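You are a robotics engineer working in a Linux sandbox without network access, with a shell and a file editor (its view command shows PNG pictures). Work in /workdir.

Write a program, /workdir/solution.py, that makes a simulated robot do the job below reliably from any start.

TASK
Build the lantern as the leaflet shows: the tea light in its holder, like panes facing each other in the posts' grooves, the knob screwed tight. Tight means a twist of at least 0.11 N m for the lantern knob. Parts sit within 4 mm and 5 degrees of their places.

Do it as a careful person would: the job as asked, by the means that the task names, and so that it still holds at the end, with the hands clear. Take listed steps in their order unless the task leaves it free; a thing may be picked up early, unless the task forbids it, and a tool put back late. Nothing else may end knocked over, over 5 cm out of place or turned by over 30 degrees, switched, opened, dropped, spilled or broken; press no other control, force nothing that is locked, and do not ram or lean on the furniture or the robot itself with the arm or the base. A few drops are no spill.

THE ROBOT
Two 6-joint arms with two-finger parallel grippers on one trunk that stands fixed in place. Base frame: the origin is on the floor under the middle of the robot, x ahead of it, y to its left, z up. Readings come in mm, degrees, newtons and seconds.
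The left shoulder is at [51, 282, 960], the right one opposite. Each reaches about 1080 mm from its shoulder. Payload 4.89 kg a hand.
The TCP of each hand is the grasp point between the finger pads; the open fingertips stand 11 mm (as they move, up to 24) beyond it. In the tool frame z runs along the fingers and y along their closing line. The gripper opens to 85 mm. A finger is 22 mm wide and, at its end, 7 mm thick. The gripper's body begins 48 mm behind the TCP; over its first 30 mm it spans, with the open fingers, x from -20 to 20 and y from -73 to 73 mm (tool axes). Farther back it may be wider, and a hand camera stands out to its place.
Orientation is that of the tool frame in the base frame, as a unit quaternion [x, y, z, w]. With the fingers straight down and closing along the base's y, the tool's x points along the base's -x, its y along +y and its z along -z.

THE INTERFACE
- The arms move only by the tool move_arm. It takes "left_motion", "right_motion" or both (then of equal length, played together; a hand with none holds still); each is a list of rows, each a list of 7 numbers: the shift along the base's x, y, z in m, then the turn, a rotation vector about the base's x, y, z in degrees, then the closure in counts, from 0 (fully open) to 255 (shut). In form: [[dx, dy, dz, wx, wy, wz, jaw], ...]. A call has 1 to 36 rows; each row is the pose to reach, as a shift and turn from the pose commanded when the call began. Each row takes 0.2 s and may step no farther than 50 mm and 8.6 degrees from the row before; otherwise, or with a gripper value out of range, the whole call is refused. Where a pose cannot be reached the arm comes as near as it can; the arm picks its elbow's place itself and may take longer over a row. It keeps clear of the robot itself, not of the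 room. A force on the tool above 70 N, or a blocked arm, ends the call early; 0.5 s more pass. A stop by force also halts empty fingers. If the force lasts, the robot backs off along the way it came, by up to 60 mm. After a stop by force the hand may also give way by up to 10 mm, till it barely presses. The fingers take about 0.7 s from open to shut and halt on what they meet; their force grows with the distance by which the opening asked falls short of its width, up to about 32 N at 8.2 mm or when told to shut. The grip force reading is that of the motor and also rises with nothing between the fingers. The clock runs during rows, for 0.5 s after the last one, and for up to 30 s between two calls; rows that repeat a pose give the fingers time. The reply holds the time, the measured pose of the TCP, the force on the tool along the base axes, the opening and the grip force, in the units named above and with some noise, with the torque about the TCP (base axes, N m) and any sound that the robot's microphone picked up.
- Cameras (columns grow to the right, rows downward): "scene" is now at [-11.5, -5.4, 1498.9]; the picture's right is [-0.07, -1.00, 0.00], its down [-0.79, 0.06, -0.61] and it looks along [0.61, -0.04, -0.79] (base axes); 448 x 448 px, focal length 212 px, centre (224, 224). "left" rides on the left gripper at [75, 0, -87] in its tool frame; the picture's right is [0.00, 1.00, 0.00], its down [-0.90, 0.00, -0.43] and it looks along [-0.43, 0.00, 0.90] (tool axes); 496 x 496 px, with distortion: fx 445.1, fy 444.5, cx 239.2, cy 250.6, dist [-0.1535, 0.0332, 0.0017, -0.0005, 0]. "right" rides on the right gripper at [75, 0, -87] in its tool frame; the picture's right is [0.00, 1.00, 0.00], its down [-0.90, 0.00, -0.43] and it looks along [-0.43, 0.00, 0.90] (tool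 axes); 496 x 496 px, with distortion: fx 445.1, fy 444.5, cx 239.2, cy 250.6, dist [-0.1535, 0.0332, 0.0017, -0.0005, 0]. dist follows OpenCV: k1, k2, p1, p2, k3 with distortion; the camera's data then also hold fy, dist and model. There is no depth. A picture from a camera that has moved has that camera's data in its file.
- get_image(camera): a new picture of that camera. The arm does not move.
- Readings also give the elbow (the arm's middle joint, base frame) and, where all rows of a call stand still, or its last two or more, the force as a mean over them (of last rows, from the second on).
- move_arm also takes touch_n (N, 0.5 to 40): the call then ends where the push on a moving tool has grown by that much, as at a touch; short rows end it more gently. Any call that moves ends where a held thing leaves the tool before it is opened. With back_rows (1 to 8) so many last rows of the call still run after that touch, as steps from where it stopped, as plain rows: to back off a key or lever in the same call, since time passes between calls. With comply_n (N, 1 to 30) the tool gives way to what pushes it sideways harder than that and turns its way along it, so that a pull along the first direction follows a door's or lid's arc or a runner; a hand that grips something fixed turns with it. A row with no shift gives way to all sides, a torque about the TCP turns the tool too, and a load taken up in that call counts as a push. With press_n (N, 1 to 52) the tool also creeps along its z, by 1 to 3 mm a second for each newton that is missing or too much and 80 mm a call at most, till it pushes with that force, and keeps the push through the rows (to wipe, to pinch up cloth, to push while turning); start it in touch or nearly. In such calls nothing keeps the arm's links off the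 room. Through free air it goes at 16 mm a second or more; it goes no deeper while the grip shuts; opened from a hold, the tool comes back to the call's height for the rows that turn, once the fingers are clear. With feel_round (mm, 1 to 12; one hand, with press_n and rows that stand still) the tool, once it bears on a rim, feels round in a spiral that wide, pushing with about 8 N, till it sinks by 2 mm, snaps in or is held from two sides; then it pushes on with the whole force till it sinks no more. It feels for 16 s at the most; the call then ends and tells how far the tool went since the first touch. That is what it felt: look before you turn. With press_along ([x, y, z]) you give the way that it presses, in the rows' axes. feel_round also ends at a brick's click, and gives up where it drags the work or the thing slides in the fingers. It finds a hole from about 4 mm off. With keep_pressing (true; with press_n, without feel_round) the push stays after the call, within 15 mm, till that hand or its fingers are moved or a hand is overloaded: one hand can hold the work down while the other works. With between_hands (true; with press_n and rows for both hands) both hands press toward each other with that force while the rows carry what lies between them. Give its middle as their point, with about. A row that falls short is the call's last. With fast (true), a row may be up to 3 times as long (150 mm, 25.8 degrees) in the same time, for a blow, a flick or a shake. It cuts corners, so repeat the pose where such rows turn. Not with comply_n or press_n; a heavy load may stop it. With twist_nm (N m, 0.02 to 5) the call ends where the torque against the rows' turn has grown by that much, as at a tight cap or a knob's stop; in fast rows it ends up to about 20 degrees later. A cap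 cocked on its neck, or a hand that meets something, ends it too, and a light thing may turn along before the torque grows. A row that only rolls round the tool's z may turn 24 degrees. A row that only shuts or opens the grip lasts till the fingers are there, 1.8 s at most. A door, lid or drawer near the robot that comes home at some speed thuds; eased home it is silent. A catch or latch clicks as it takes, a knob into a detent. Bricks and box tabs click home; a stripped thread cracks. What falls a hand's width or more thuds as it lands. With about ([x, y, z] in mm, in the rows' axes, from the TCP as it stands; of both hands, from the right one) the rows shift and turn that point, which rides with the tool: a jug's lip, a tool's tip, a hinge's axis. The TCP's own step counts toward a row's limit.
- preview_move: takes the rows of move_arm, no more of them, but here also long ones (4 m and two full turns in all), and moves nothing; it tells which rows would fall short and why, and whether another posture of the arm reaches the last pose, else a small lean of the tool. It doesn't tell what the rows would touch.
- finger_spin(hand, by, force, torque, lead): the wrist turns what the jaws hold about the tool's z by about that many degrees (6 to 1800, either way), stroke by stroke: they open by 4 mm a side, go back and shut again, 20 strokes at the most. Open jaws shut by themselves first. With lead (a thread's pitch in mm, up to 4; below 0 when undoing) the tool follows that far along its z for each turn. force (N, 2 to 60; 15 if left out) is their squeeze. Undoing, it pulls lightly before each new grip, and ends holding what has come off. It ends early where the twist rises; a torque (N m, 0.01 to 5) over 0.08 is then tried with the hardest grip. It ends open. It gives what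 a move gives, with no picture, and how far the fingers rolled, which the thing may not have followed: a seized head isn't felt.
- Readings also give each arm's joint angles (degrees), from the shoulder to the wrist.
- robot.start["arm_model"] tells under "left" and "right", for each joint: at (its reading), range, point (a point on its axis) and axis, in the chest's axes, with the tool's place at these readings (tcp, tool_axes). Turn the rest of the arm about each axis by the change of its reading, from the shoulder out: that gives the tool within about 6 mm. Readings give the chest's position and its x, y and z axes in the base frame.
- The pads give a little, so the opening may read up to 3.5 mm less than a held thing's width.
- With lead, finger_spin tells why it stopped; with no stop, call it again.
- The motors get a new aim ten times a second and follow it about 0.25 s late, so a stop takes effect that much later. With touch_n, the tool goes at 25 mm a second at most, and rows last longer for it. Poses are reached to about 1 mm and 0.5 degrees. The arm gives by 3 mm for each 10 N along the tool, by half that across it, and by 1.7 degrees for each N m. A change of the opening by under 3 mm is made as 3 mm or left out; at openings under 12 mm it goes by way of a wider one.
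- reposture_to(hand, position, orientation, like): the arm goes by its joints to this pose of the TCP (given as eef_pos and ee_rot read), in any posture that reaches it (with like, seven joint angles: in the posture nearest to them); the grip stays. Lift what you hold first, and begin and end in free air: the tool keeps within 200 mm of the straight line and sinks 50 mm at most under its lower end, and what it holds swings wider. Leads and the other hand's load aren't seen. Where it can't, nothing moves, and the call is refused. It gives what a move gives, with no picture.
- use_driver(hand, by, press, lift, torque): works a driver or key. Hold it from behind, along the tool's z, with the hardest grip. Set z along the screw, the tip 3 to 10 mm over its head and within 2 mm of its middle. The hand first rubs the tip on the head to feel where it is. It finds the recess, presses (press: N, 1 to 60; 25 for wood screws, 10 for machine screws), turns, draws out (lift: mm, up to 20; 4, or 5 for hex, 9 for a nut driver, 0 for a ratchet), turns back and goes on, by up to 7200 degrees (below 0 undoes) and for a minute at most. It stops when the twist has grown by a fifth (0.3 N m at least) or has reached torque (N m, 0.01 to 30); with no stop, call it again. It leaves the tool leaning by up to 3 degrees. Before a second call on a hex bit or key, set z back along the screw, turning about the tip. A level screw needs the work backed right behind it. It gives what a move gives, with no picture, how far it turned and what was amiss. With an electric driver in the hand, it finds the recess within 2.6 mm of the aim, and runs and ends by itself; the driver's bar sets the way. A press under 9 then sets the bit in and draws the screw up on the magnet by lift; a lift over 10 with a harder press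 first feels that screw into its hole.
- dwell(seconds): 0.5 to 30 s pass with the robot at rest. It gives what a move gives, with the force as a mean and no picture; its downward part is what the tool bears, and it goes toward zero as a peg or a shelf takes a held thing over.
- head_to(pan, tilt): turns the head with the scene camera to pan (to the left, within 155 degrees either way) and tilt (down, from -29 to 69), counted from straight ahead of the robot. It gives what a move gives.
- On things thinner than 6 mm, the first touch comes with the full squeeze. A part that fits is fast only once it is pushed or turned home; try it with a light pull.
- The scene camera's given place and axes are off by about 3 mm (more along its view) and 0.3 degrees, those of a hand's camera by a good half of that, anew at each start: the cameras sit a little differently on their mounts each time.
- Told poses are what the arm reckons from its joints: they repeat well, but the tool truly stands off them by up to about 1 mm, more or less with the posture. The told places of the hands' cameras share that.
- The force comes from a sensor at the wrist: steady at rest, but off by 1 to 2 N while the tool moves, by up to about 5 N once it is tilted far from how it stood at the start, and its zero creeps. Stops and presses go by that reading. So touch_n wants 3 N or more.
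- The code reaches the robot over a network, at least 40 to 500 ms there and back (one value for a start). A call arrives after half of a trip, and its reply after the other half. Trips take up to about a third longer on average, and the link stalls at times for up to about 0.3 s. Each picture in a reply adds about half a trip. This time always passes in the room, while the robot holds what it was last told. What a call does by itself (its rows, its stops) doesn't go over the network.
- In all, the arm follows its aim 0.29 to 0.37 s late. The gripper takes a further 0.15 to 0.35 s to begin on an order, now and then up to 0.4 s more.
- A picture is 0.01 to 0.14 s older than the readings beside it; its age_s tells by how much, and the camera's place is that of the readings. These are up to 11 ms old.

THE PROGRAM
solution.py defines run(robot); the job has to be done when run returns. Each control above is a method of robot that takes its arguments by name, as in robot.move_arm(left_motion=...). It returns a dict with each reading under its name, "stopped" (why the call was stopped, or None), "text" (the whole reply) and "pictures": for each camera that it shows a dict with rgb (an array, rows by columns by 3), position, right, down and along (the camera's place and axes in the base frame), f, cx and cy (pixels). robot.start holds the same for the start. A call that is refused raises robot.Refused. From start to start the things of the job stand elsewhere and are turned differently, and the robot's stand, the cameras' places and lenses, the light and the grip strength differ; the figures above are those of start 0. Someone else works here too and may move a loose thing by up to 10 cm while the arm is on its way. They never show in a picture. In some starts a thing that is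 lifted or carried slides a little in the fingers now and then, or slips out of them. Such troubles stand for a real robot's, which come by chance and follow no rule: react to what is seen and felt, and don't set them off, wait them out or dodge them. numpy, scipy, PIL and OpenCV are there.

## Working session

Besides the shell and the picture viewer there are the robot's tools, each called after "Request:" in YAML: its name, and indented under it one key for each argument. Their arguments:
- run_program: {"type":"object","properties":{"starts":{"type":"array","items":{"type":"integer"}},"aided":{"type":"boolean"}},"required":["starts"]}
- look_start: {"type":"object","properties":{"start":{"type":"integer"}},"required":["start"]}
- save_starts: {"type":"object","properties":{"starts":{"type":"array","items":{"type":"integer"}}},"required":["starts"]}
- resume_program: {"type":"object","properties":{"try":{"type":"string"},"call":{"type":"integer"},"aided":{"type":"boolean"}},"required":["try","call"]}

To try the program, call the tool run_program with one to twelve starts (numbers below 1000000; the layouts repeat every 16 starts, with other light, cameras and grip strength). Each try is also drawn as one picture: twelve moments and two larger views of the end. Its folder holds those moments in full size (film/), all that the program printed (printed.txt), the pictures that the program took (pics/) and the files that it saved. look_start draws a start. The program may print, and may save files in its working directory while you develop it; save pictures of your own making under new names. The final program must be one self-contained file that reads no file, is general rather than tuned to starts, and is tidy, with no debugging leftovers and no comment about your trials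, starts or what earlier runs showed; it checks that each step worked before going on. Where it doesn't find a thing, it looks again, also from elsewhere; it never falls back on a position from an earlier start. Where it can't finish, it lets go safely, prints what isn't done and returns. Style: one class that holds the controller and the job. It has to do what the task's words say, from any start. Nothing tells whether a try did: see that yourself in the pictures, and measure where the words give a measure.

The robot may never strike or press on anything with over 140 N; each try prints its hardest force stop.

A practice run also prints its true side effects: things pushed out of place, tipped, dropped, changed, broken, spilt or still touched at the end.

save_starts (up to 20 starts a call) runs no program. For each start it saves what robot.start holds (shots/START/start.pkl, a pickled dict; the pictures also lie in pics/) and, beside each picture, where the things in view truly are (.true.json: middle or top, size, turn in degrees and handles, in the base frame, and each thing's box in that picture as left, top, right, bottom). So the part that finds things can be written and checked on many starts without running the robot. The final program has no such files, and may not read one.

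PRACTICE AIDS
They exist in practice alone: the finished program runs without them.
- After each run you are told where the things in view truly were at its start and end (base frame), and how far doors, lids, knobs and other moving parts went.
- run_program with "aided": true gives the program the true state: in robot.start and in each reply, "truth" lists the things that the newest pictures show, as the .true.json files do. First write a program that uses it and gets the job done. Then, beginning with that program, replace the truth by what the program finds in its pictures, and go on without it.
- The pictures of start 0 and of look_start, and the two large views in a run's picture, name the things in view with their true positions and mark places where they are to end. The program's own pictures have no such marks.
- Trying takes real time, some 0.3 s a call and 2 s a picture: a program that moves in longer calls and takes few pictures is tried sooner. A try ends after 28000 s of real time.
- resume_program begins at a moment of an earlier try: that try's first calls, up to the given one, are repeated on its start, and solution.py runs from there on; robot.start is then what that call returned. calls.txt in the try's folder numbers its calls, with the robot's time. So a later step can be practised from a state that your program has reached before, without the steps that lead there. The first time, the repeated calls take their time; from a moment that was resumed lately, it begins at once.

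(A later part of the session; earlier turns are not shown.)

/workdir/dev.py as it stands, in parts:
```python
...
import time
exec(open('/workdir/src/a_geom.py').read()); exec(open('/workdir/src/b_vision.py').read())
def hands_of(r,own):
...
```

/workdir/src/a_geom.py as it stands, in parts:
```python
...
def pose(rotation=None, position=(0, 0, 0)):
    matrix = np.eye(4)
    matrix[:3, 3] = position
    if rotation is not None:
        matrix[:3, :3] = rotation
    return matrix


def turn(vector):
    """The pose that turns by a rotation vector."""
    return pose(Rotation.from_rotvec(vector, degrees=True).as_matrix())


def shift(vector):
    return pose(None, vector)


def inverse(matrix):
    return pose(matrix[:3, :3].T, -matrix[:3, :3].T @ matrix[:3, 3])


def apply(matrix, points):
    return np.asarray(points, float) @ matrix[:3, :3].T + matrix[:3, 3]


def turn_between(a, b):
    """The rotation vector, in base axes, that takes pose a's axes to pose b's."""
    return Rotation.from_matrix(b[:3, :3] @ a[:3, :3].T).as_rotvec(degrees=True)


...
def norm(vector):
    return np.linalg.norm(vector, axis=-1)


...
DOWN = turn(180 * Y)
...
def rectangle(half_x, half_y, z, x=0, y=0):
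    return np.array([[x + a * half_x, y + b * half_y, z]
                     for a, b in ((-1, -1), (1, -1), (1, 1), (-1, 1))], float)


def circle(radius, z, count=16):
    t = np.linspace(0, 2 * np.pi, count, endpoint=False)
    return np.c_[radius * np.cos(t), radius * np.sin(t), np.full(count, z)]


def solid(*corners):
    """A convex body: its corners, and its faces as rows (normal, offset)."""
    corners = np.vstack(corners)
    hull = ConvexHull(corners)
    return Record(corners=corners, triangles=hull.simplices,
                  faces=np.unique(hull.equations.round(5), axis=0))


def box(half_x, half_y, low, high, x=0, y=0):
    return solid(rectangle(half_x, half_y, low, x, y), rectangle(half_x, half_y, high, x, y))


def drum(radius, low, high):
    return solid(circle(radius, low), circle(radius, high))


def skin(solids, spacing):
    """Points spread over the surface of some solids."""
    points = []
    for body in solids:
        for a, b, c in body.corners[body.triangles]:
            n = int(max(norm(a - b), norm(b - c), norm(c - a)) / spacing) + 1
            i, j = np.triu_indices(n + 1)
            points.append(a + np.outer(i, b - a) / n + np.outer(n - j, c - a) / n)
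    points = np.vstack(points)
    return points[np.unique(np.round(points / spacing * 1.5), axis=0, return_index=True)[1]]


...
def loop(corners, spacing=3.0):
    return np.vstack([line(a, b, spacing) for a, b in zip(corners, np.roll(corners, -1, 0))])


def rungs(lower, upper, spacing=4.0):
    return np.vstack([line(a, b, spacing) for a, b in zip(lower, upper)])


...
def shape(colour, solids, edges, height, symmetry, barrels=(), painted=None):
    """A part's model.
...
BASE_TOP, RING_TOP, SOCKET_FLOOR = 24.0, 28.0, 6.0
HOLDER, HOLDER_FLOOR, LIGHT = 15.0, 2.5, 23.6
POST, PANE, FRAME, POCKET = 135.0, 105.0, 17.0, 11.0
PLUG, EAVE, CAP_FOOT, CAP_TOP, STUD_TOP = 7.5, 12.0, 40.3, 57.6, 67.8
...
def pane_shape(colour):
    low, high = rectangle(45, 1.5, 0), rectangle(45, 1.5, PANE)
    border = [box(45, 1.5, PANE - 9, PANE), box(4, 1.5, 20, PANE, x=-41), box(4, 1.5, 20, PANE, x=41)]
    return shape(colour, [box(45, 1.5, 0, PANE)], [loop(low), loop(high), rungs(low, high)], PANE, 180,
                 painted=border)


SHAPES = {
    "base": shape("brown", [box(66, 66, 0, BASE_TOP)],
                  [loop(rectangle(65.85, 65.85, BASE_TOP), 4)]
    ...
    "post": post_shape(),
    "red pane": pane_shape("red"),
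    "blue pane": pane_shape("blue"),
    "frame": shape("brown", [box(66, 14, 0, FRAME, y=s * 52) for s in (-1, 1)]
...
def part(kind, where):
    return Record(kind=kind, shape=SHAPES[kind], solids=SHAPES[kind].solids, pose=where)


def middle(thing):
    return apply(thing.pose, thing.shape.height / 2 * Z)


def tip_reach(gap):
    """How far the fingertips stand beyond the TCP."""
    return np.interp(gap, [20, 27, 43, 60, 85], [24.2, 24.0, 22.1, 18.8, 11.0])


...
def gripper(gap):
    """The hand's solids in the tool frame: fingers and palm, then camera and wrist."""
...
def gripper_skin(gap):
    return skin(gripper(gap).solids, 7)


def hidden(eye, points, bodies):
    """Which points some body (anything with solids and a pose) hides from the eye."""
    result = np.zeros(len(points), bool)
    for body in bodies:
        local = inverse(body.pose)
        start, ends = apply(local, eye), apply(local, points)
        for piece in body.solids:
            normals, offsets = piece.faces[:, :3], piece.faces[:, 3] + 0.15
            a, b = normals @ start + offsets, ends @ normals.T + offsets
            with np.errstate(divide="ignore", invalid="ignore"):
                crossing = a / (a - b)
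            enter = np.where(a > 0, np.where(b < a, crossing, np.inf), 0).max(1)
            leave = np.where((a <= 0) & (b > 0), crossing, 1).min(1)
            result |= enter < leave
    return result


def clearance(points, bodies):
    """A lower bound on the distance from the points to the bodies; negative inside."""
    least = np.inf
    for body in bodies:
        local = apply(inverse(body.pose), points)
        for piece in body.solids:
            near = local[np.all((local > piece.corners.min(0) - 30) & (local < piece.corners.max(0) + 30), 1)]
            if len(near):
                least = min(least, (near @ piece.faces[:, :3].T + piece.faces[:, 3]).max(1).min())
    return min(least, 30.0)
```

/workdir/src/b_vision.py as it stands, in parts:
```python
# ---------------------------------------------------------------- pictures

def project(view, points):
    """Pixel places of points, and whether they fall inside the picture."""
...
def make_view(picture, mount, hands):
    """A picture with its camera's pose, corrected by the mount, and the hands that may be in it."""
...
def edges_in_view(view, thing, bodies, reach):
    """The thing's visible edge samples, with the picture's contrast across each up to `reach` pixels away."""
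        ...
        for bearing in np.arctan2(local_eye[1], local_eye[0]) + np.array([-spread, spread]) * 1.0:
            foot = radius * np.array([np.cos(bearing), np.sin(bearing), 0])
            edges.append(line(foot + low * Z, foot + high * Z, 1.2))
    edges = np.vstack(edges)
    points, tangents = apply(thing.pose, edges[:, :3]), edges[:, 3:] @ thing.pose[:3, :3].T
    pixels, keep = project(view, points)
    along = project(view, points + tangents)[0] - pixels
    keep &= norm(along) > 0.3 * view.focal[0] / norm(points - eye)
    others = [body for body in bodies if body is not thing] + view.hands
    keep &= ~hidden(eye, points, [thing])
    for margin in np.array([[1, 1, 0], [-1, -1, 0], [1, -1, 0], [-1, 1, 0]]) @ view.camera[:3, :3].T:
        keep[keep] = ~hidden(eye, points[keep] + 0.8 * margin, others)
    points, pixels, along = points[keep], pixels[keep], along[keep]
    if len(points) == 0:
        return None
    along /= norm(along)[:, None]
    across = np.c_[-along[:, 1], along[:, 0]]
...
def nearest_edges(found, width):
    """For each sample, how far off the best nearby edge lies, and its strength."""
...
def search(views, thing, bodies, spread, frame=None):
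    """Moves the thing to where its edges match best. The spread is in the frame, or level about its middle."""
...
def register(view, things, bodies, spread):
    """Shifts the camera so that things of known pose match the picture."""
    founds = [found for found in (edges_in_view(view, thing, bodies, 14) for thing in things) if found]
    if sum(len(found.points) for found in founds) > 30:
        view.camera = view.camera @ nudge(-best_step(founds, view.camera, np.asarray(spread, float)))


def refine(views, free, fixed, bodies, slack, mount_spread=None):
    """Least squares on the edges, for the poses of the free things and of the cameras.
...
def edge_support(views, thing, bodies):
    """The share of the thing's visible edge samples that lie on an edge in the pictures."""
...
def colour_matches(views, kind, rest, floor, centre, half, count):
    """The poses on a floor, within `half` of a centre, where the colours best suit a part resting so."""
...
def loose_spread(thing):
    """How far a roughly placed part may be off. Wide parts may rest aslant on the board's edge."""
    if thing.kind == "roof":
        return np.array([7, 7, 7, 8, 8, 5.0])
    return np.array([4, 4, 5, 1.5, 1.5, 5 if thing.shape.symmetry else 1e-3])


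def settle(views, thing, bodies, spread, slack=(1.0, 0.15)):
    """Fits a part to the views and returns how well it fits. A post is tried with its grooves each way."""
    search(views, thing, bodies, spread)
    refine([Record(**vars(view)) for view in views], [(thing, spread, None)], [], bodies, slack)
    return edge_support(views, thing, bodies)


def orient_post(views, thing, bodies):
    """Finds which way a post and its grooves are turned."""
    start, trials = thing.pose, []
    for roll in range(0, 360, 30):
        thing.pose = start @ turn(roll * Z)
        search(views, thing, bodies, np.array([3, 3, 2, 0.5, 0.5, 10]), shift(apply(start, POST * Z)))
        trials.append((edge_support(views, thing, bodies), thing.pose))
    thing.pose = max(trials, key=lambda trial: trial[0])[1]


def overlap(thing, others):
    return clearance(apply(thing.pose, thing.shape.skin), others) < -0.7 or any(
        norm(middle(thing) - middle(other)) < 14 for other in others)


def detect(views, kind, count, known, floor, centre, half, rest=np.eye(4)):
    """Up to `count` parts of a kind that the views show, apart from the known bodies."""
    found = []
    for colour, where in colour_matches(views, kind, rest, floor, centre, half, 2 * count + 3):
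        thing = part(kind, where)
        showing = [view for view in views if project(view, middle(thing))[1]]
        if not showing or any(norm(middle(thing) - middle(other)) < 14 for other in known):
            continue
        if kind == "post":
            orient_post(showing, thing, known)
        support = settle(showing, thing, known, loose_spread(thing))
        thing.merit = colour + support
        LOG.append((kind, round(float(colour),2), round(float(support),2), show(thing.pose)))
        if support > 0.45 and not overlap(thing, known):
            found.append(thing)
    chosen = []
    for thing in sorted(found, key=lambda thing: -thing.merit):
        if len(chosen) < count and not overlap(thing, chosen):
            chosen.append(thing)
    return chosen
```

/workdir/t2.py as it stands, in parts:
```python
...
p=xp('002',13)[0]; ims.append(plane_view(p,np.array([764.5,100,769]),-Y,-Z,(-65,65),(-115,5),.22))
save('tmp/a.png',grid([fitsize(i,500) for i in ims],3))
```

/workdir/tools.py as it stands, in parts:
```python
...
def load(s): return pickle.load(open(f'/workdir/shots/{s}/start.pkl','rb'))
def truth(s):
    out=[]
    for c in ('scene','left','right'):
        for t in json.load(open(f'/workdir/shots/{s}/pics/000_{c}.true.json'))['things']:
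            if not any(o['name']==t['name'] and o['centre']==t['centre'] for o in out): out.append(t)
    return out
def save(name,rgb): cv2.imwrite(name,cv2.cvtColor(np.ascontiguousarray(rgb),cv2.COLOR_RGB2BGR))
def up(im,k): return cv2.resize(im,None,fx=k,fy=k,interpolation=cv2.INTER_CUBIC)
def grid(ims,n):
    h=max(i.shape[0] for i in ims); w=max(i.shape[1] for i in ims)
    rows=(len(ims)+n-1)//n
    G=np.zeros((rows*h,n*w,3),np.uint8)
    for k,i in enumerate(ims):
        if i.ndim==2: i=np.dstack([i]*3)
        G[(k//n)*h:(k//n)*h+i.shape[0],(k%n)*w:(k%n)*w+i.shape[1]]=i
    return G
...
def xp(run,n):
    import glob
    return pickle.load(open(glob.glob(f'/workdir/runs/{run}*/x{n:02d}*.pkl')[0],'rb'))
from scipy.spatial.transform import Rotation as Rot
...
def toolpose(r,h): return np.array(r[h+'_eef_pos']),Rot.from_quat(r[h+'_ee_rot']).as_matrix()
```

```bash
cd /workdir && python3 - <<'E'
s=open('src/a_geom.py').read()
s=s.replace('''    return shape(colour, [box(45, 1.5, 0, PANE)], [loop(low), loop(high), rungs(low, high)], PANE, 180,
                 painted=border)''','''    prints = [loop([(-35, y, 10), (35, y, 10), (35, y, PANE - 10), (-35, y, PANE - 10)], 5) for y in (-1.5, 1.5)]
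    edges = [loop(low), loop(high), rungs(low, high)] + prints
    return shape(colour, [box(45, 1.5, 0, PANE)], edges, PANE, 180, painted=border)''')
s=s.replace('''    "base": shape("brown", [box(66, 66, 0, BASE_TOP)],''','''    "base": shape("brown", [box(66, 66, 0, BASE_TOP), drum(27, BASE_TOP, RING_TOP)],''')
s=s.replace('''def hidden(eye, points, bodies):''','''def body(solids, where):
    return Record(solids=solids, pose=where)


def hidden(eye, points, bodies):''')
s=s.replace('''    for body in bodies:
        local = inverse(body.pose)
        start, ends = apply(local, eye), apply(local, points)
        for piece in body.solids:''','''    for other in bodies:
        local = inverse(other.pose)
        start, ends = apply(local, eye), apply(local, points)
        for piece in other.solids:''')
a=s.index('def clearance(')
s=s[:a]+'''def clearance(points, bodies):
    """A lower bound, up to 20 mm, on the distance from the points to the bodies; negative inside."""
    least, low, high = 20.0, points.min(0) - 20, points.max(0) + 20
    for other in bodies:
        for piece in other.solids:
            corners = apply(other.pose, piece.corners)
            if np.all(corners.min(0) < high) and np.all(corners.max(0) > low):
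                near = points[np.all((points > corners.min(0) - 20) & (points < corners.max(0) + 20), 1)]
                if len(near):
                    local = apply(inverse(other.pose), near)
                    least = min(least, (local @ piece.faces[:, :3].T + piece.faces[:, 3]).max(1).min())
    return least


# ---------------------------------------------------------------- the arms

SIDE = {"left": 1, "right": -1}
FULL_STRETCH, FULL_ROLL = 806.0, 170.0
CAMERA = pose(np.array([[0, -0.902, -0.431], [1, 0, 0], [0, -0.431, 0.902]]), (75, 0, -87.5))


def shoulder(hand):
    return np.array([60.0, 420.0 * SIDE[hand], 960.0])


def posture(hand, tool):
    """How far the arm stretches for a pose of the tool, and how far its wrist rolls."""
    wrist = tool[:3, 3] - 242 * tool[:3, 2] - shoulder(hand)
    heading = np.arctan2(wrist[1], wrist[0]) + SIDE[hand] * np.arcsin(134 / max(norm(wrist[:2]), 135))
    ahead = np.array([np.cos(heading), np.sin(heading), 0])
    link = np.cross(tool[:3, 2], np.cross(Z, ahead))
    link /= norm(link)
    forearm_end = wrist - 100 * link
    roll = np.arctan2(np.cross(tool[:3, 0], link) @ tool[:3, 2], -link @ tool[:3, 0])
    return np.hypot(forearm_end @ ahead, forearm_end[2]), np.degrees(roll)


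def reachable(hand, tool):
    stretch, roll = posture(hand, tool)
    return 280 < stretch < FULL_STRETCH and abs(roll) < FULL_ROLL


def drawn_in(hand, tool):
    """The pose, moved level toward the shoulder as far as the arm's reach asks."""
    inward = (shoulder(hand) - tool[:3, 3]) * (1, 1, 0)
    for _ in range(20):
        excess = posture(hand, tool)[0] - FULL_STRETCH
        if excess < 0:
            break
        tool = shift((excess + 1) * inward / norm(inward)) @ tool
    return tool


def glide(hand, start, goal, step):
    """Poses at most a step apart from start to goal, turning the way that the wrist can."""
    rolls = np.array([posture(hand, end)[1] for end in (start, goal)])
    if abs(rolls[1] - rolls[0]) < 20:
        rolls[:] = 0
    first, last = (end @ turn(-roll * Z) for end, roll in zip((start, goal), rolls))
    way, swing = goal[:3, 3] - start[:3, 3], turn_between(first, last)
    count = 1 + int(max(norm(way) / step, (norm(swing) + abs(rolls[1] - rolls[0])) / min(7.0, step / 3)))
    return [pose((turn(t * swing) @ first @ turn(np.interp(t, (0, 1), rolls) * Z))[:3, :3], start[:3, 3] + t * way)
            for t in np.arange(1, count + 1) / count]


def pointing(yaw, lean):
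    """The tool turned down, then leant about its closing line and turned about the vertical."""
    return turn(yaw * Z) @ turn(-lean * Y) @ DOWN


def raised(where, height):
    return shift(height * Z) @ where
'''
s=s.replace('''    for body in solids:
        for a, b, c in body.corners[body.triangles]:''','''    for piece in solids:
        for a, b, c in piece.corners[piece.triangles]:''')
s=s.replace("CAMERA = pose(np.array([[0, -0.902, -0.431], [1, 0, 0], [0, -0.431, 0.902]]), (75, 0, -87.5))","CAMERA = shift((75, 0, -87.5)) @ turn(-25.5 * Y) @ turn(90 * Z)")
open('src/a_geom.py','w').write(s)
s=open('src/b_vision.py').read()
s=s.replace("others = [body for body in bodies if body is not thing] + view.hands","others = [other for other in bodies if other is not thing] + view.hands")
open('src/b_vision.py','w').write(s)
E
python3 -c "
from dev import *
print(CAMERA.round(2)); print(posture('right',shift([525.5,-194.9,1055.5])@DOWN),posture('left',shift([580.7,251.8,1092.9])@DOWN), len(gripper_skin(30)))
r=xp('003',5)[1]; print(r['text']); p=xp('003',5)[0]; print({k:v for k,v in p.items() if k!='rgb'})
"; cat runs/003_start12/printed.txt | grep -i -n "left the tool" | head -2 | cut -c1-300
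```

```text
[[  0.    -0.9   -0.43  75.  ]
 [  1.     0.     0.     0.  ]
 [  0.    -0.43   0.9  -87.5 ]
 [  0.     0.     0.     1.  ]]
(np.float64(522.9050860968255), np.float64(10.787019823762108)) (np.float64(570.8830258120765), np.float64(-3.7267236969301103)) 5018
clock: 83.4
left_eef_pos: [619.9, 149.8, 1150.2]
left_ee_rot: [0.597, 0.598, -0.378, 0.379]
left_ft_force: [-2.1, 3.4, 0.1]
left_mean force: [-1.91, 3.18, 0.1]
left_ft_torque: [-0.16, -0.08, 0.19]
left_finger_gap: 85.2
left_gripper_force: 0.2
left_joint angles: [-8.6, 9.5, 0.0, 94.7, 86.9, 26.5, -109.1]
left_elbow: [129.9, 424.0, 1379.1]
right_eef_pos: [656.7, -303.5, 795.3]
right_ee_rot: [0.003, 1.0, -0.003, -0.002]
right_ft_force: [0.4, -0.2, 1.0]
right_mean force: [-0.12, -0.43, 0.86]
right_ft_torque: [0.1, 0.01, 0.0]
right_finger_gap: 27.9
right_gripper_force: 27.2
right_joint angles: [-1.6, 31.8, 0.0, 104.6, 136.1, 90.3, -1.2]
right_elbow: [284.1, -418.9, 1320.8]
right joints allow a turn about the tool's z of: [170.0, -170.0]
chest position: [-0.0, -0.0, 960.1]
chest axes: [[1.0, 0.0, 0.0], [0.0, 1.0, 0.0], [0.0, 0.0, 1.0]]
head pan, tilt: [-3.4, 44.3]
{'position': array([ 582.4, -301.6,  883. ]), 'right': array([ 0.01,  1.  , -0.  ]), 'down': array([ 0.9 , -0.  ,  0.43]), 'along': array([ 0.43, -0.01, -0.9 ]), 'f': 445.1, 'cx': 239.2, 'cy': 250.6, 'fy': 444.5, 'dist': array([-0.15,  0.03,  0.  , -0.  ,  0.  ]), 'model': 'radial', 'age_s': 0.028}
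67:go right [ 825 -355 1000] -> [ 823.5 -356.2  939. ] rot err [-0.23  0.23  0.11] stopped in row 3 (right hand): the held thing left the tool; the commanded pose is now the measured one [-0.4, -0.5, -0.5] 113.1 []
```

```bash
cd /workdir && df -h . | tail -1; du -sh runs; ls runs/004_start16/pics; cat runs/004_start16/calls.txt | cut -c1-160; cat runs/004_start16/pics/002_left.json 2>/dev/null | head -c 700; python3 -c "
from tools import *
r=pickle.load(open('runs/004_start16/x01_left.pkl','rb')); print(r[1].keys())"
```

```text
/dev/vda        252G  1.6G   80G   2% /
180M	runs
000_left.json
000_left.png
000_right.json
000_right.png
000_scene.json
000_scene.png
002_left.json
002_left.png
003_right.json
003_right.png
005_left.json
005_left.png
006_right.json
006_right.png
009_left.json
009_left.png
010_right.json
010_right.png
1 1.7 s move_arm
2 1.8 s get_image
3 2.1 s get_image
4 4.7 s move_arm
5 4.8 s get_image
6 5.0 s get_image
7 6.7 s move_arm
8 7.0 s get_image
9 7.2 s get_image
{"position": [592.8, 359.4, 1229.6], "right": [-0.0003, 1.0, 0.002], "down": [0.9641, -0.0003, 0.2658], "along": [0.2658, 0.002, -0.9641], "f": 445.1, "cx": 239.2, "cy": 250.6, "fy": 444.5, "dist": [-0.1535, 0.0332, 0.0017, -0.0005, 0], "model": "radial", "age_s": 0.045}dict_keys(['stopped', 'text', 'clock', 'left_eef_pos', 'left_ee_rot', 'left_ft_force', 'left_ft_torque', 'left_finger_gap', 'left_gripper_force', 'left_joint angles', 'left_elbow', 'right_eef_pos', 'right_ee_rot', 'right_ft_force', 'right_ft_torque', 'right_finger_gap', 'right_gripper_force', 'right_joint angles', 'right_elbow', "left joints allow a turn about the tool's z of", "right joints allow a turn about the tool's z of", 'chest position', 'chest axes', 'head pan, tilt'])
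```

```bash
cd /workdir && cat > src/c_plan.py <<'E'
# ---------------------------------------------------------------- grasps and routes

PAD = 6.0


def grasp_style(width, opening, points, roll_step, depth):
    """How a part is held, and how deep it sinks into its place.

    The points, best first, are where the pads bear, PAD mm behind the fingertips.
    """
    grasps = []
    for (rank, point), roll, lean in itertools.product(enumerate(points), range(0, 360, roll_step),
                                                       (0, 8, 16, 24, 32, 40, 48, -10, -20, -30, -40, -50)):
        tool = turn(roll * Z) @ shift(point) @ pointing(0, lean) @ shift((PAD - tip_reach(width)) * Z)
        grasps.append(Record(tool=tool, cost=4 * rank + (lean if lean >= 0 else 10 - 1.5 * lean)))
    return Record(width=width, opening=opening, grasps=grasps, depth=depth)


PANE_STYLE = grasp_style(3, 22, [(x, 0, PANE - z) for z in (24, 15) for x in (0, 16)], 180,
                         SOCKET_FLOOR + POST - BASE_TOP)
STYLES = {
    "holder": grasp_style(44, 58, [(0, 0, z) for z in (11.5, 13.5, 15.5)], 15, RING_TOP - BASE_TOP),
    "light": grasp_style(38, 52, [(0, 0, z) for z in (20, 22, 24)], 15, HOLDER - HOLDER_FLOOR),
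    "post": grasp_style(18, 34, [(0, 0, POST - 30)], 90, BASE_TOP - SOCKET_FLOOR),
    "red pane": PANE_STYLE,
    "blue pane": PANE_STYLE,
    "frame": grasp_style(28, 44, [(0, y, z) for z in (8, 10) for y in (52, -52)], 90, POCKET),
    "roof": grasp_style(36, 54, [(0, 0, CAP_FOOT + z) for z in (7.5, 9.5, 12)], 90, PLUG),
    "knob": grasp_style(28, 44, [(0, 0, 17)], 15, STUD_TOP - CAP_TOP),
}


def alike(where, symmetry):
    """The poses in which a part looks the same as in the given one."""
    return [where @ turn(roll * Z) for roll in range(0, 360, symmetry or 15)]


def strain(hand, tools):
    """A cost for how near the arm comes to its limits at these poses; infinite beyond them."""
    cost = 0.0
    for tool in tools:
        if not reachable(hand, tool):
            return np.inf
        stretch, roll = posture(hand, tool)
        cost = max(cost, max(0, stretch - 740) / 6 + abs(roll) / 30)
    return cost


def hand_clearance(tool, gaps, obstacles):
    return min(clearance(apply(tool, gripper_skin(round(gap))), obstacles) for gap in gaps)


def plan_transfer(thing, targets, obstacles, hands=tuple(SIDE)):
    """The easiest hand, grasp and target for taking a part from where it is to one of the targets."""
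    style = STYLES[thing.kind]
    gaps = (style.opening, style.width)
    picks = []
    for hand, grasp in itertools.product(hands, style.grasps):
        tool = thing.pose @ grasp.tool
        picks.append((grasp.cost + strain(hand, [tool, raised(tool, 45)]), hand, grasp.tool))
    best = None
    for cost, hand, grasp in sorted(picks, key=lambda pick: pick[0]):
        if cost >= (best.cost if best else np.inf):
            break
        room = hand_clearance(thing.pose @ grasp, gaps, obstacles)
        if room < 0.8:
            continue
        costs = [cost + max(0, 6 - room) + norm(turn_between(thing.pose, target)) / 60
                 + strain(hand, [target @ grasp, raised(target @ grasp, style.depth + 8)]) for target in targets]
        for k in np.argsort(costs):
            if costs[k] >= (best.cost if best else np.inf):
                break
            if hand_clearance(targets[k] @ grasp, gaps, obstacles) > 0.8:
                best = Record(cost=costs[k], hand=hand, grasp=grasp, target=targets[k])
                break
    return best


def plan_route(hand, start, goal, points, obstacles):
    """A way up, across and down on which the points (in the tool frame) keep off the obstacles."""
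    least = min(10, *(clearance(apply(end, points), obstacles) - 1 for end in (start, goal)))
    low = max(start[2, 3], goal[2, 3])
    for height in [None] + list(np.arange(low, low + 320, 20)):
        corners = [start, goal] if height is None else [
            start, *(drawn_in(hand, raised(end, height - end[2, 3])) for end in (start, goal)), goal]
        legs = [[drawn_in(hand, tool) for tool in glide(hand, a, b, 18)] for a, b in zip(corners, corners[1:])]
        margins = [10] if height is None else [least, 10, least]
        if all(clearance(apply(tool, points), obstacles) >= margin
               for leg, margin in zip(legs, margins) for tool in leg):
            return corners
    return None


def vantages(target, distances):
    """Tool poses from which the hand's camera looks straight at a target."""
    for distance, yaw, lean, sway in itertools.product(distances, range(0, 360, 30),
                                                       (-40, -25, -10, 5, 20), (0, -25, 25)):
        camera = pointing(yaw, lean) @ turn(sway * X) @ CAMERA
        yield shift(target - distance * camera[:3, 2]) @ camera @ inverse(CAMERA)


E
cat > src/d_job.py <<'E'
# ---------------------------------------------------------------- the job

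KIT = {"frame": 1, "roof": 1, "holder": 1, "light": 1, "knob": 1, "red pane": 2, "blue pane": 2, "post": 4}
BENCH = Record(centre=np.array([750.0, -100.0]), height=770.0)
HELD_SPREAD = np.array([4, 0.7, 4, 0.7, 3, 0.7])
PLACED_SPREAD = np.array([0.6, 0.6, 0.3, 0.2, 0.2, 1.5])


class Trouble(Exception):
    """A step did not go as it should."""


class LanternBuilder:
    def __init__(self, robot):
        self.robot = robot
        self.state = robot.start
        self.mount = {hand: np.eye(4) for hand in SIDE}
        self.offset = {hand: np.zeros(3) for hand in SIDE}
        self.aim = {hand: self.told(hand) for hand in SIDE}
        self.jaw = dict.fromkeys(SIDE, 0)
        self.hand = "right"
        self.base = None
        self.loose, self.placed, self.fixtures = [], [], []
        self.held, self.grip = None, None
        self.surveyed = False

    # ------------------------------------------------------------ readings

    def told(self, hand):
        return pose(Rotation.from_quat(self.state[f"{hand}_ee_rot"]).as_matrix(), self.state[f"{hand}_eef_pos"])

    def tool(self):
        """The working hand's pose, corrected by what its camera last saw of the base."""
        return shift(self.offset[self.hand]) @ self.told(self.hand)

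    def gap(self):
        return self.state[f"{self.hand}_finger_gap"]

    def force(self):
        return np.array(self.state[f"{self.hand}_ft_force"])

    def floor(self):
        return self.base.pose[2, 3] if self.base else BENCH.height

    def bodies(self):
        """All that is known to stand on the board."""
        return ([self.base] if self.base else []) + self.loose + self.placed + self.fixtures

    def obstacles(self, moving=None):
        """What the hand must keep off: other parts, the bench, and what stands behind the board."""
        floor, (x, y) = self.floor(), self.base.pose[:2, 3] if self.base else BENCH.centre
        back = max([x + 245] + [thing.pose[0, 3] + 30 for thing in self.loose]) - x
        top = min(0.0, moving.pose[2, 3] - floor) if moving else 0.0
        room = [box(600, 900, -100, top if self.surveyed else POST + 15),
                solid(rectangle(100, 900, -20, back + 95), rectangle(100, 900, 280, back + 180))]
        return [other for other in self.bodies() if other is not moving] + [body(room, shift((x, y, floor)))]

    # ------------------------------------------------------------ moving

    def update(self, reply):
        self.state = reply
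        if self.held:
            self.held.pose = self.tool() @ self.grip
        return reply

    def follow(self, path, **options):
        """Moves the working hand through the poses. Returns why it was stopped, if it was."""
        hand = self.hand
        path = [shift(-self.offset[hand]) @ tool for tool in path]
        for first in range(0, len(path), 22):
            aim, stretch = self.aim[hand], path[first:first + 22]
            rows = [[*(tool[:3, 3] - aim[:3, 3]) / 1000, *turn_between(aim, tool), self.jaw[hand]]
                    for tool in stretch]
            reply = self.update(self.robot.move_arm(**{f"{hand}_motion": np.array(rows).tolist()}, **options))
            self.aim[hand] = self.told(hand) if reply["stopped"] or "comply_n" in options else stretch[-1]
            if reply["stopped"]:
                return reply["stopped"]
        return None

    def commanded(self):
        return shift(self.offset[self.hand]) @ self.aim[self.hand]

    def move(self, *corners, step=40.0):
        """Moves through free air by way of the corners."""
        corners = [self.commanded(), *corners]
        path = [drawn_in(self.hand, tool) for a, b in zip(corners, corners[1:]) for tool in glide(self.hand, a, b, step)]
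        stopped = self.follow(path)
        if stopped or norm(self.tool()[:3, 3] - path[-1][:3, 3]) > 8:
            raise Trouble(f"the {self.hand} hand did not get through ({stopped})")

    def creep(self, goal, force, step=2.0, **options):
        """Goes slowly to the goal, and tells whether something was touched on the way."""
        return self.follow(glide(self.hand, self.commanded(), goal, step), touch_n=force, **options) is not None

    def route(self, goal):
        points = gripper_skin(round(self.gap()))
        if self.held:
            points = np.vstack([points, apply(self.grip, self.held.shape.skin)])
        return plan_route(self.hand, self.commanded(), goal, points, self.obstacles(self.held))

    def travel(self, goal):
        corners = self.route(goal)
        if corners is None:
            raise Trouble("there is no free way for the hand")
        self.move(*corners[1:])

    def park(self):
        self.travel(shift((430, 430 * SIDE[self.hand], 1100)) @ DOWN)

    def use(self, hand):
        if hand != self.hand:
            self.park()
            self.hand = hand

    def set_gap(self, gap):
        self.jaw[self.hand] = round(np.interp(gap, [0, 11.2, 35.2, 60.5, 85], [255, 220, 150, 75, 0]))
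        self.follow([self.commanded()])

    # ------------------------------------------------------------ seeing

    def look(self):
        picture = self.update(self.robot.get_image(camera=self.hand))["pictures"][self.hand]
        picture = dict(picture, position=picture["position"] + self.offset[self.hand])
        hands = []
        for hand in SIDE:
            model = gripper(round(self.state[f"{hand}_finger_gap"]))
            hands.append(body(model.fingers if hand == self.hand else model.solids, self.told(hand)))
        return make_view(picture, self.mount[self.hand], hands)

    def look_at(self, target, distances, cost=lambda tool: 0):
        """Takes a picture of a point from the free place that costs least."""
        wish = pointing(0, -10)

        def total(tool):
            return cost(tool) + strain(self.hand, [tool]) + norm(turn_between(wish, tool)) / 10

        for tool in sorted(vantages(target, distances), key=total):
            if reachable(self.hand, tool) and hand_clearance(tool, [self.gap()], self.obstacles()) > 12:
                self.travel(tool)
                return self.look()
        raise Trouble("there is no place to look from")

    def find_base(self):
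        views = []
        for x, y in ((0, 0), (80, -150), (-80, 150), (0, -300), (80, 100)):
            views.append(self.look_at(np.r_[BENCH.centre + (x, y), BENCH.height], [460]))
            found = detect(views, "base", 1, [], BENCH.height, BENCH.centre, (250, 350))
            if found and found[0].merit > 1.3:
                self.base = found[0]
                self.base.pose = min(alike(self.base.pose, 90), key=lambda where: -where[0, 0])
                self.fixtures = [body([box(77, 40, 0, 22), box(40, 77, 0, 22)], self.base.pose)]
                return
        raise Trouble("the base was not found")

    def calibrate(self):
        """Looks at the base from all round, to learn how the camera sits on the working hand."""
        views, tools = [], []

        def sameness(tool):
            return -min([norm(turn_between(tool, other)) for other in tools] + [65])

        for distance in (300, 260, 330, 260, 300, 260):
            views.append(self.look_at(apply(self.base.pose, BASE_TOP * Z), [distance, distance + 50], sameness))
            tools.append(self.tool())
        seen = part("base", self.base.pose)
        search(views[:1], seen, [], np.array([4, 4, 3, 0.3, 0.3, 1]))
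        for view in views[1:]:
            register(view, [seen], [], [3, 3, 3, 0.1, 0.1, 0.4])
        for _ in range(2):
            self.mount[self.hand] = self.mount[self.hand] @ refine(
                views, [(seen, [5, 5, 5, 0.3, 0.3, 1], None)], [], [], (0.2, 0.03), (2, 0.25))
            for view in views:
                view.mount = self.mount[self.hand]
        if edge_support(views, seen, []) < 0.6:
            raise Trouble(f"the {self.hand} camera could not be calibrated")
        return seen

    def survey(self):
        """Calibrates both cameras and finds the parts of the kit."""
        self.use("left")
        self.use("right")
        self.find_base()
        views = []
        for hand, sides in (("right", (0, -170, -330)), ("left", (130, 290))):
            self.use(hand)
            seen = self.calibrate()
            if hand == "right":
                self.base.pose = seen.pose
            self.offset[hand] += middle(self.base) - middle(seen)
            views += [self.look_at(self.base.pose[:3, 3] + (50, side, 0), [430]) for side in sides]
        self.take_stock(views)
        for target in itertools.product((110, -30), (250, 0, -280), (0,)):
            if not self.missing():
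                break
            self.use("left" if target[1] > 0 else "right")
            views.append(self.look_at(self.base.pose[:3, 3] + target, [380]))
            self.take_stock(views)
        if self.missing():
            raise Trouble(f"not found: {', '.join(self.missing())}")
        self.fixtures += racks(self.loose, self.floor())
        self.surveyed = True

    def missing(self):
        counts = {kind: count - sum(thing.kind == kind for thing in self.loose + self.placed)
                  for kind, count in KIT.items()}
        return {kind: count for kind, count in counts.items() if count}

    def take_stock(self, views):
        for kind, count in self.missing().items():
            self.loose += detect(views, kind, count, self.bodies(), self.floor(),
                                 self.base.pose[:2, 3] + (40, 0), (260, 480))

E
cat >> src/b_vision.py <<'E'


def racks(things, floor):
    """The racks in which the posts and the panes stand, each as the hull of two neighbours' feet."""
    found = []
    for a, b in itertools.combinations(things, 2):
        if a.shape.height == b.shape.height > 100 and norm(a.pose[:2, 3] - b.pose[:2, 3]) < 70:
            half = (21, 21) if a.kind == "post" else (57, 17)
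            feet = np.vstack([apply(thing.pose, rectangle(*half, 0)) for thing in (a, b)]) * (1, 1, 0)
            found.append(body([solid(feet, feet + 22 * Z)], shift(floor * Z)))
    return found


E
python3 - <<'E'
s=open('/workdir/src/b_vision.py').read()
s=s.replace("        LOG.append((kind, round(float(colour),2), round(float(support),2), show(thing.pose)))\n","")
a=s.index('def orient_post'); b=s.index('def overlap')
s=s[:a]+'''def orient_post(views, thing, bodies):
    """Finds which way a post and its grooves are turned."""
    def fit(where, spread):
        thing.pose = where
        if spread:
            search(views, thing, bodies, np.array(spread), shift(apply(where, POST * Z)))
        return edge_support(views, thing, bodies), thing.pose

    squared = max((fit(where, [3, 3, 2, 0.4, 0.4, 12]) for where in alike(thing.pose, 30)[:3]), key=lambda t: t[0])
    thing.pose = max((fit(where, None) for where in alike(squared[1], 90)), key=lambda t: t[0])[1]


'''+s[b:]
s=s.replace('''    """Fits a part to the views and returns how well it fits. A post is tried with its grooves each way."""''','''    """Fits a part to the views and returns how well it fits."""''')
s=s.replace("slack=(1.0, 0.15)","slack=(0.4, 0.06)")
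open('/workdir/src/b_vision.py','w').write(s)
E
cat > src/z_dev.py <<'E'

import pickle, time
np.set_printoptions(suppress=True, precision=2, linewidth=170)
def show(T): return np.r_[T[:3,3],Rotation.from_matrix(T[:3,:3]).as_euler('xyz',degrees=True)].round(2)
class Dev(LanternBuilder):
    n = 0
    def log(self, *a): print(f"[{self.state['clock']:.0f}]", *a, flush=True)
    def snapshot(self):
        th = lambda L: [(t.kind, t.pose) for t in L]
        return dict(hand=self.hand, mount=dict(self.mount), offset={k: v.copy() for k, v in self.offset.items()}, base=self.base and self.base.pose,
                    loose=th(self.loose), placed=th(self.placed), fixtures=[([s.corners for s in f.solids], f.pose) for f in self.fixtures],
                    held=self.loose.index(self.held) if self.held in self.loose else None, grip=self.grip, aim=dict(self.aim), jaw=dict(self.jaw),
                    state={k: v for k, v in self.state.items() if k != 'pictures'})
    def look(self):
        v = super().look()
        self.n += 1
        d = self.snapshot(); d['picture'] = self.state['pictures'][self.hand]
        pickle.dump(d, open(f'v{self.n:03d}.pkl', 'wb'))
        return v
E
cat > e5.py <<'E'
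def run(robot):
    b = Dev(robot)
    t=time.time()
    try: b.survey()
    except Trouble as e: print('TROUBLE', e)
    b.log('n', b.n, 'real', round(time.time()-t), {h:(show(inverse(np.eye(4))@m)) for h,m in b.mount.items()}, b.offset)
    pickle.dump(b.snapshot(), open('end.pkl','wb'))
E
cat > mk.sh <<'E'
#!/bin/bash
cat src/a_geom.py <(echo; echo) src/b_vision.py src/c_plan.py src/d_job.py src/z_dev.py $1 > solution.py
python3 -c "import ast;ast.parse(open('solution.py').read())" && python3 -c "import solution"
E
time ./mk.sh e5.py
```

```text
real	0m0.608s
user	0m0.674s
sys	0m0.070s
```

Request:
run_program:
  starts: [33]

```text
start 33: the program crashed; ended at 9 s after 4 calls; force stops 0; side effects: none; picture: runs/006_start33/film.png
truly, at the start (base frame, mm): tea light holder middle [765.0, -335.0, 776.0], turned -90.0 degrees; battery tea light middle [845.0, -335.0, 790.0], turned -90.0 degrees; lantern post middle [755.0, -45.0, 836.0], turned 0.0 degrees; lantern post middle [755.0, 10.0, 836.0], turned -90.0 degrees; lantern post middle [755.0, 65.0, 836.0], turned 180.0 degrees; lantern post middle [755.0, 120.0, 836.0], turned -90.0 degrees; berry pane middle [866.0, 135.0, 821.0], turned -90.0 degrees; blue flower pane middle [866.0, 0.0, 821.0], turned -90.0 degrees; berry pane middle [926.0, 0.0, 821.0], turned -90.0 degrees; blue flower pane middle [926.0, 135.0, 821.0], turned -90.0 degrees; lantern top frame middle [757.0, -455.0, 777.0], turned -90.0 degrees; lantern roof middle [925.0, -455.0, 803.0], turned -90.0 degrees; lantern knob middle [975.0, -349.0, 783.0], turned -122.0 degrees; lantern base middle [830.0, -200.0, 783.0], turned -90.0 degrees; lantern work board middle [835.0, -200.0, 775.0], turned -90.0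 degrees
truly, at the end (base frame, mm): tea light holder middle [765.0, -335.0, 776.0], turned -90.0 degrees; battery tea light middle [845.0, -335.0, 790.0], turned -90.0 degrees; lantern post middle [755.0, -45.0, 836.0], turned 0.0 degrees; lantern post middle [755.0, 10.0, 836.0], turned -90.0 degrees; lantern post middle [755.0, 65.0, 836.0], turned 180.0 degrees; lantern post middle [755.0, 120.0, 836.0], turned -90.0 degrees; berry pane middle [866.0, 135.0, 821.0], turned -90.0 degrees; blue flower pane middle [866.0, 0.0, 821.0], turned -90.0 degrees; berry pane middle [926.0, 0.0, 821.0], turned -90.0 degrees; blue flower pane middle [926.0, 135.0, 821.0], turned -90.0 degrees; lantern top frame middle [757.0, -455.0, 777.0], turned -90.0 degrees; lantern roof middle [925.0, -455.0, 803.0], turned -90.0 degrees; lantern knob middle [975.0, -349.0, 783.0], turned -122.0 degrees
Traceback (most recent call last):
  File "solution.py", line 996, in run
    try: b.survey()
         ~~~~~~~~^^
  File "solution.py", line 943, in survey
    self.find_base()
    ~~~~~~~~~~~~~~^^
  File "solution.py", line 907, in find_base
    views.append(self.look_at(np.r_[BENCH.centre + (x, y), BENCH.height], [460]))
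                 ~~~~~~~~~~~~^^^^^^^^^^^^^^^^^^^^^^^^^^^^^^^^^^^^^^^^^^^^^^^^^^^
  File "solution.py", line 901, in look_at
    return self.look()
           ~~~~~~~~~^^
  File "solution.py", line 988, in look
    v = super().look()
  File "solution.py", line 887, in look
    model = gripper(round(self.state[f"{hand}_finger_gap"]))
                          ~~~~~~~~~~^^^^^^^^^^^^^^^^^^^^^^
KeyError: 'left_finger_gap'
```

```bash
cd /workdir && python3 - <<'E'
s=open('src/d_job.py').read()
s=s.replace("        self.state = reply\n","        self.state = {**self.state, **reply}\n")
open('src/d_job.py','w').write(s)
E
./mk.sh e5.py; wc -l src/*
```

```text
  322 src/a_geom.py
  336 src/b_vision.py
  101 src/c_plan.py
  212 src/d_job.py
   19 src/z_dev.py
  990 total
```

Request:
run_program:
  starts: [33]

```text
start 33: the program crashed; ended at 117 s after 49 calls; force stops 0; side effects: none; picture: runs/007_start33/film.png
truly, at the start (base frame, mm): tea light holder middle [765.0, -335.0, 776.0], turned -90.0 degrees; battery tea light middle [845.0, -335.0, 790.0], turned -90.0 degrees; lantern post middle [755.0, -45.0, 836.0], turned 0.0 degrees; lantern post middle [755.0, 10.0, 836.0], turned -90.0 degrees; lantern post middle [755.0, 65.0, 836.0], turned 180.0 degrees; lantern post middle [755.0, 120.0, 836.0], turned -90.0 degrees; berry pane middle [866.0, 135.0, 821.0], turned -90.0 degrees; blue flower pane middle [866.0, 0.0, 821.0], turned -90.0 degrees; berry pane middle [926.0, 0.0, 821.0], turned -90.0 degrees; blue flower pane middle [926.0, 135.0, 821.0], turned -90.0 degrees; lantern top frame middle [757.0, -455.0, 777.0], turned -90.0 degrees; lantern roof middle [925.0, -455.0, 803.0], turned -90.0 degrees; lantern knob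 middle [975.0, -349.0, 783.0], turned -122.0 degrees; lantern base middle [830.0, -200.0, 783.0], turned -90.0 degrees; lantern work board middle [835.0, -200.0, 775.0], turned -90.0 degrees
truly, at the end (base frame, mm): tea light holder middle [765.0, -335.0, 776.0], turned -90.0 degrees; battery tea light middle [845.0, -335.0, 790.0], turned -90.0 degrees; lantern post middle [755.0, -45.0, 836.0], turned 0.0 degrees; lantern post middle [755.0, 10.0, 836.0], turned -90.0 degrees; lantern post middle [755.0, 65.0, 836.0], turned 180.0 degrees; lantern post middle [755.0, 120.0, 836.0], turned -90.0 degrees; berry pane middle [866.0, 135.0, 821.0], turned -90.0 degrees; blue flower pane middle [866.0, 0.0, 821.0], turned -90.0 degrees; berry pane middle [926.0, 0.0, 821.0], turned -90.0 degrees; blue flower pane middle [926.0, 135.0, 821.0], turned -90.0 degrees; lantern top frame middle [757.0, -455.0, 777.0], turned -90.0 degrees; lantern roof middle [925.0, -455.0, 803.0], turned -90.0 degrees; lantern knob middle [975.0, -349.0, 783.0], turned -122.0 degrees
truly, parts that move: drying box door turns from 0 (shut) to 110 (open) degrees: 0 at the start, 0 to 0 on the way, 0 at the end
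Traceback (most recent call last):
  File "solution.py", line 996, in run
    try: b.survey()
         ~~~~~~~~^^
  File "solution.py", line 952, in survey
    self.take_stock(views)
    ~~~~~~~~~~~~~~~^^^^^^^
  File "solution.py", line 971, in take_stock
    self.loose += detect(views, kind, count, self.bodies(), self.floor(),
                  ~~~~~~^^^^^^^^^^^^^^^^^^^^^^^^^^^^^^^^^^^^^^^^^^^^^^^^^
  File "solution.py", line 635, in detect
    if not showing or any(norm(middle(thing) - middle(other)) < 14 for other in known):
                      ~~~^^^^^^^^^^^^^^^^^^^^^^^^^^^^^^^^^^^^^^^^^^^^^^^^^^^^^^^^^^^^^
  File "solution.py", line 635, in <genexpr>
    if not showing or any(norm(middle(thing) - middle(other)) < 14 for other in known):
                                               ~~~~~~^^^^^^^
  File "solution.py", line 201, in middle
    return apply(thing.pose, thing.shape.height / 2 * Z)
                             ^^^^^^^^^^^
AttributeError: 'types.SimpleNamespace' object has no attribute 'shape'
```

```bash
cd /workdir && python3 - <<'E'
s=open('src/b_vision.py').read()
a=s.index('def overlap'); b=s.index('def racks')
s=s[:a]+'''def overlap(thing, others):
    return clearance(apply(thing.pose, thing.shape.skin), others) < -1.2


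def detect(views, kind, count, known, fixtures, floor, centre, half, rest=np.eye(4)):
    """Up to `count` parts of a kind that the views show, other than the known ones; the surest first."""
    found = []
    for colour, where in colour_matches(views, kind, rest, floor, centre, half, 3 * count + 3):
        thing = part(kind, where)
        showing = [view for view in views if project(view, middle(thing))[1]]
        if not showing or any(norm(middle(thing) - middle(other)) < 14 for other in known + found):
            continue
        if kind == "post":
            orient_post(showing, thing, known + fixtures)
        support = settle(showing, thing, known + fixtures, loose_spread(thing))
        thing.merit = colour + support
        if support > 0.55 and not overlap(thing, known):
            found.append(thing)
        if sum(other.merit > 1.35 for other in found) >= count:
            break
    chosen = []
    for thing in sorted(found, key=lambda thing: -thing.merit):
        if len(chosen) < count and not overlap(thing, chosen):
            chosen.append(thing)
    return chosen


'''+s[b:]
open('src/b_vision.py','w').write(s)
s=open('src/d_job.py').read()
s=s.replace('detect(views, "base", 1, [], BENCH','detect(views, "base", 1, [], [], BENCH')
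s=s.replace('''detect(views, kind, count, self.bodies(), self.floor(),''','''detect(views, kind, count, self.parts(), self.fixtures, self.floor(),''')
s=s.replace('''    def bodies(self):
        """All that is known to stand on the board."""
        return ([self.base] if self.base else []) + self.loose + self.placed + self.fixtures
''','''    def parts(self):
        return ([self.base] if self.base else []) + self.loose + self.placed

    def bodies(self):
        return self.parts() + self.fixtures
''')
open('src/d_job.py','w').write(s)
E
cat > dev.py <<'E'
from tools import *
import time, glob
for f in ('a_geom','b_vision','c_plan','d_job'): exec(compile(open(f'/workdir/src/{f}.py').read(),f,'exec'))
def rundir(run): return sorted(glob.glob(f'/workdir/runs/{run}*'))[-1]
def hands_of(r,own):
    out=[]
    for h in ('left','right'):
        t,R=toolpose(r,h); g=gripper(round(r[h+'_finger_gap']))
        out.append(Record(pose=pose(R,t),solids=g.fingers if h==own else g.solids))
    return out
def xview(run,n,own,mount=np.eye(4)):
    p,r,_=xp(run,n); return make_view(p,mount,hands_of(r,own))
def snap(run,n): return pickle.load(open(f'{rundir(run)}/'+(f'v{n:03d}.pkl' if isinstance(n,int) else n+'.pkl'),'rb'))
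def restore(b,d):
    b.state=d['state']; b.hand=d['hand']; b.mount=dict(d['mount']); b.offset={k:v.copy() for k,v in d['offset'].items()}; b.aim=dict(d['aim']); b.jaw=dict(d['jaw'])
    b.base=part('base',d['base']) if d['base'] is not None else None
    b.loose=[part(*t) for t in d['loose']]; b.placed=[part(*t) for t in d['placed']]
    b.fixtures=[body([solid(c) for c in cs],p) for cs,p in d['fixtures']]
    b.held=b.loose[d['held']] if d['held'] is not None else None; b.grip=d['grip']; b.surveyed=True
    return b
def world(run,n):
    d=snap(run,n); b=restore(LanternBuilder(Record(start=d['state'])),d)
    if 'picture' in d:
        b.view=make_view(dict(d['picture'],position=d['picture']['position']+b.offset[b.hand]),b.mount[b.hand],hands_of(b.state,b.hand))
    return b
def draw(view,things,bodies,k=2,crop=True,margin=15,gamma=1):
    im=up((255*(view.image/255)**gamma).astype(np.uint8),k); allp=[]
    for t in things:
        f=edges_in_view(view,t,bodies,3)
        if not f: continue
        m,w=nearest_edges(f,1.0); px=project(view,f.points)[0]; allp.append(px)
        for (u,v),a,b in zip(px,m,w):
            cv2.circle(im,(int(((u+.5)*k-.5)*16),int(((v+.5)*k-.5)*16)),12,(0,255,0) if abs(a)<1.2 and b>.2 else (255,0,255),-1,cv2.LINE_AA,4)
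    if crop and allp:
        a=np.vstack(allp); lo=np.maximum(a.min(0)-margin,0).astype(int)*k; hi=(a.max(0)+margin).astype(int)*k
        im=im[lo[1]:hi[1],lo[0]:hi[0]]
    return np.ascontiguousarray(im[::-1,::-1])
def fitsize(im,s):
    k=s/max(im.shape[:2]); return cv2.resize(im,None,fx=k,fy=k,interpolation=cv2.INTER_AREA if k<1 else cv2.INTER_CUBIC)
def show(T): return np.r_[T[:3,3],Rotation.from_matrix(T[:3,:3]).as_euler('xyz',degrees=True)].round(2)
def sheet(run,ns,size=280,cols=4,marks=False,out='tmp/a.png'):
    ims=[]
    for n in ns:
        b=world(run,n)
        im=fitsize(draw(b.view,b.parts() if marks else [],b.bodies(),k=2,crop=False),size)
        cv2.putText(im,str(n),(3,14),0,.5,(255,255,0),1); ims.append(im)
    save(out,grid(ims,cols))
from scipy.optimize import minimize
def fitdims(views,make,x0,T,bodies=()):
    def cost(x):
        t=Record(shape=Record(edges=np.vstack(make(x)[0]),barrels=make(x)[1]),solids=T.solids,pose=T.pose)
        s=[]
        for v in views:
            f=edges_in_view(v,t,list(bodies),1)
            if f: s.append(np.sqrt(f.contrast[:,2]))
        return -np.concatenate(s).mean()
    x0=np.array(x0,float)
    r=minimize(cost,x0,method='Nelder-Mead',options=dict(initial_simplex=np.vstack([x0,x0+np.eye(len(x0))*.5]),xatol=.02,fatol=1e-3))
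    return r.x.round(2),round(r.fun,2)
E
cat > t4.py <<'E'
from dev import *
import sys
N={'base':'lantern base','frame':'lantern top frame','roof':'lantern roof','holder':'tea light holder','light':'battery tea light','knob':'lantern knob','post':'lantern post','red pane':'berry pane','blue pane':'blue flower pane'}
def compare(b,s,tol=2.2):
    T=truth(s%16); out=[]
    for t in b.parts():
        tt=[x for x in T if x['name']==N[t.kind]]
        if not tt: continue
        m=apply(t.pose,[0,0,tt[0]['size'][2]/2])
        x=min(tt,key=lambda x:norm(m-x['centre'])); d=m-x['centre']
        sym=t.shape.symmetry
        dy=((show(t.pose)[5]-x['yaw']+sym/2)%sym-sym/2) if sym else 0
        me=getattr(t,'merit',9)
        if norm(d)>tol or abs(dy)>2 or me<1.2: out.append(f'{t.kind} {d.round(1)} {dy:.0f} m{me:.2f}')
    return out
if __name__=='__main__':
  for run in sys.argv[2:]:
    s=int(rundir(run).split('start')[1])
    ws=[world(run,n) for n in range(1,len(glob.glob(rundir(run)+'/v*.pkl'))+1)]
    b=ws[-1]; b.loose=[]; b.fixtures=b.fixtures[:1]
    k=[i for i,w in enumerate(ws) if w.base is not None][0]
    views=[w.view for w in ws[k+6:k+9]+ws[k+15:k+17]]
    t0=time.time(); b.take_stock(views)
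    print(s,round(time.time()-t0,1),b.missing(),compare(b,s,float(sys.argv[1])))
E
python3 t4.py 0 007; python3 -c "
from dev import *
b=world('007',18); print([show(m) for m in b.mount.values()],b.offset)
sheet('007',range(1,19),200,6)"
```

```text
33 11.6 {} ['base [ 0.2 -0.5 -0.4] -0 m9.00', 'frame [-0.4  0.1  1. ] -0 m1.85', 'roof [ 0.  -0.5 -0.6] -0 m1.89', 'holder [ 0.3 -0.5  0.7] 0 m1.72', 'light [ 0.4 -0.4 -0.6] 0 m1.65', 'knob [ 0.3 -0.8 -0.6] 0 m1.61', 'red pane [ 1.6 -0.8 -2.8] -0 m1.56', 'red pane [ 1.4 -0.7 -1.4] 0 m1.25', 'blue pane [ 1.1 -0.8 -1.9] 0 m1.56', 'blue pane [ 2.4 -0.7 -1.8] 0 m1.36', 'post [-1.1 -0.2  0.2] 0 m1.51', 'post [ 0.  -0.8  0.1] 0 m1.49', 'post [-1.1  0.5  0.5] 0 m1.46', 'post [-1.  -1.4 -0.3] 0 m1.45']
[array([ 1.53, -0.18,  0.12, -0.2 ,  0.11, -0.07]), array([ 0.74, -0.75, -0.74,  0.1 , -0.19, -0.2 ])] {'left': array([ 0.78,  0.55, -1.04]), 'right': array([0., 0., 0.])}
```

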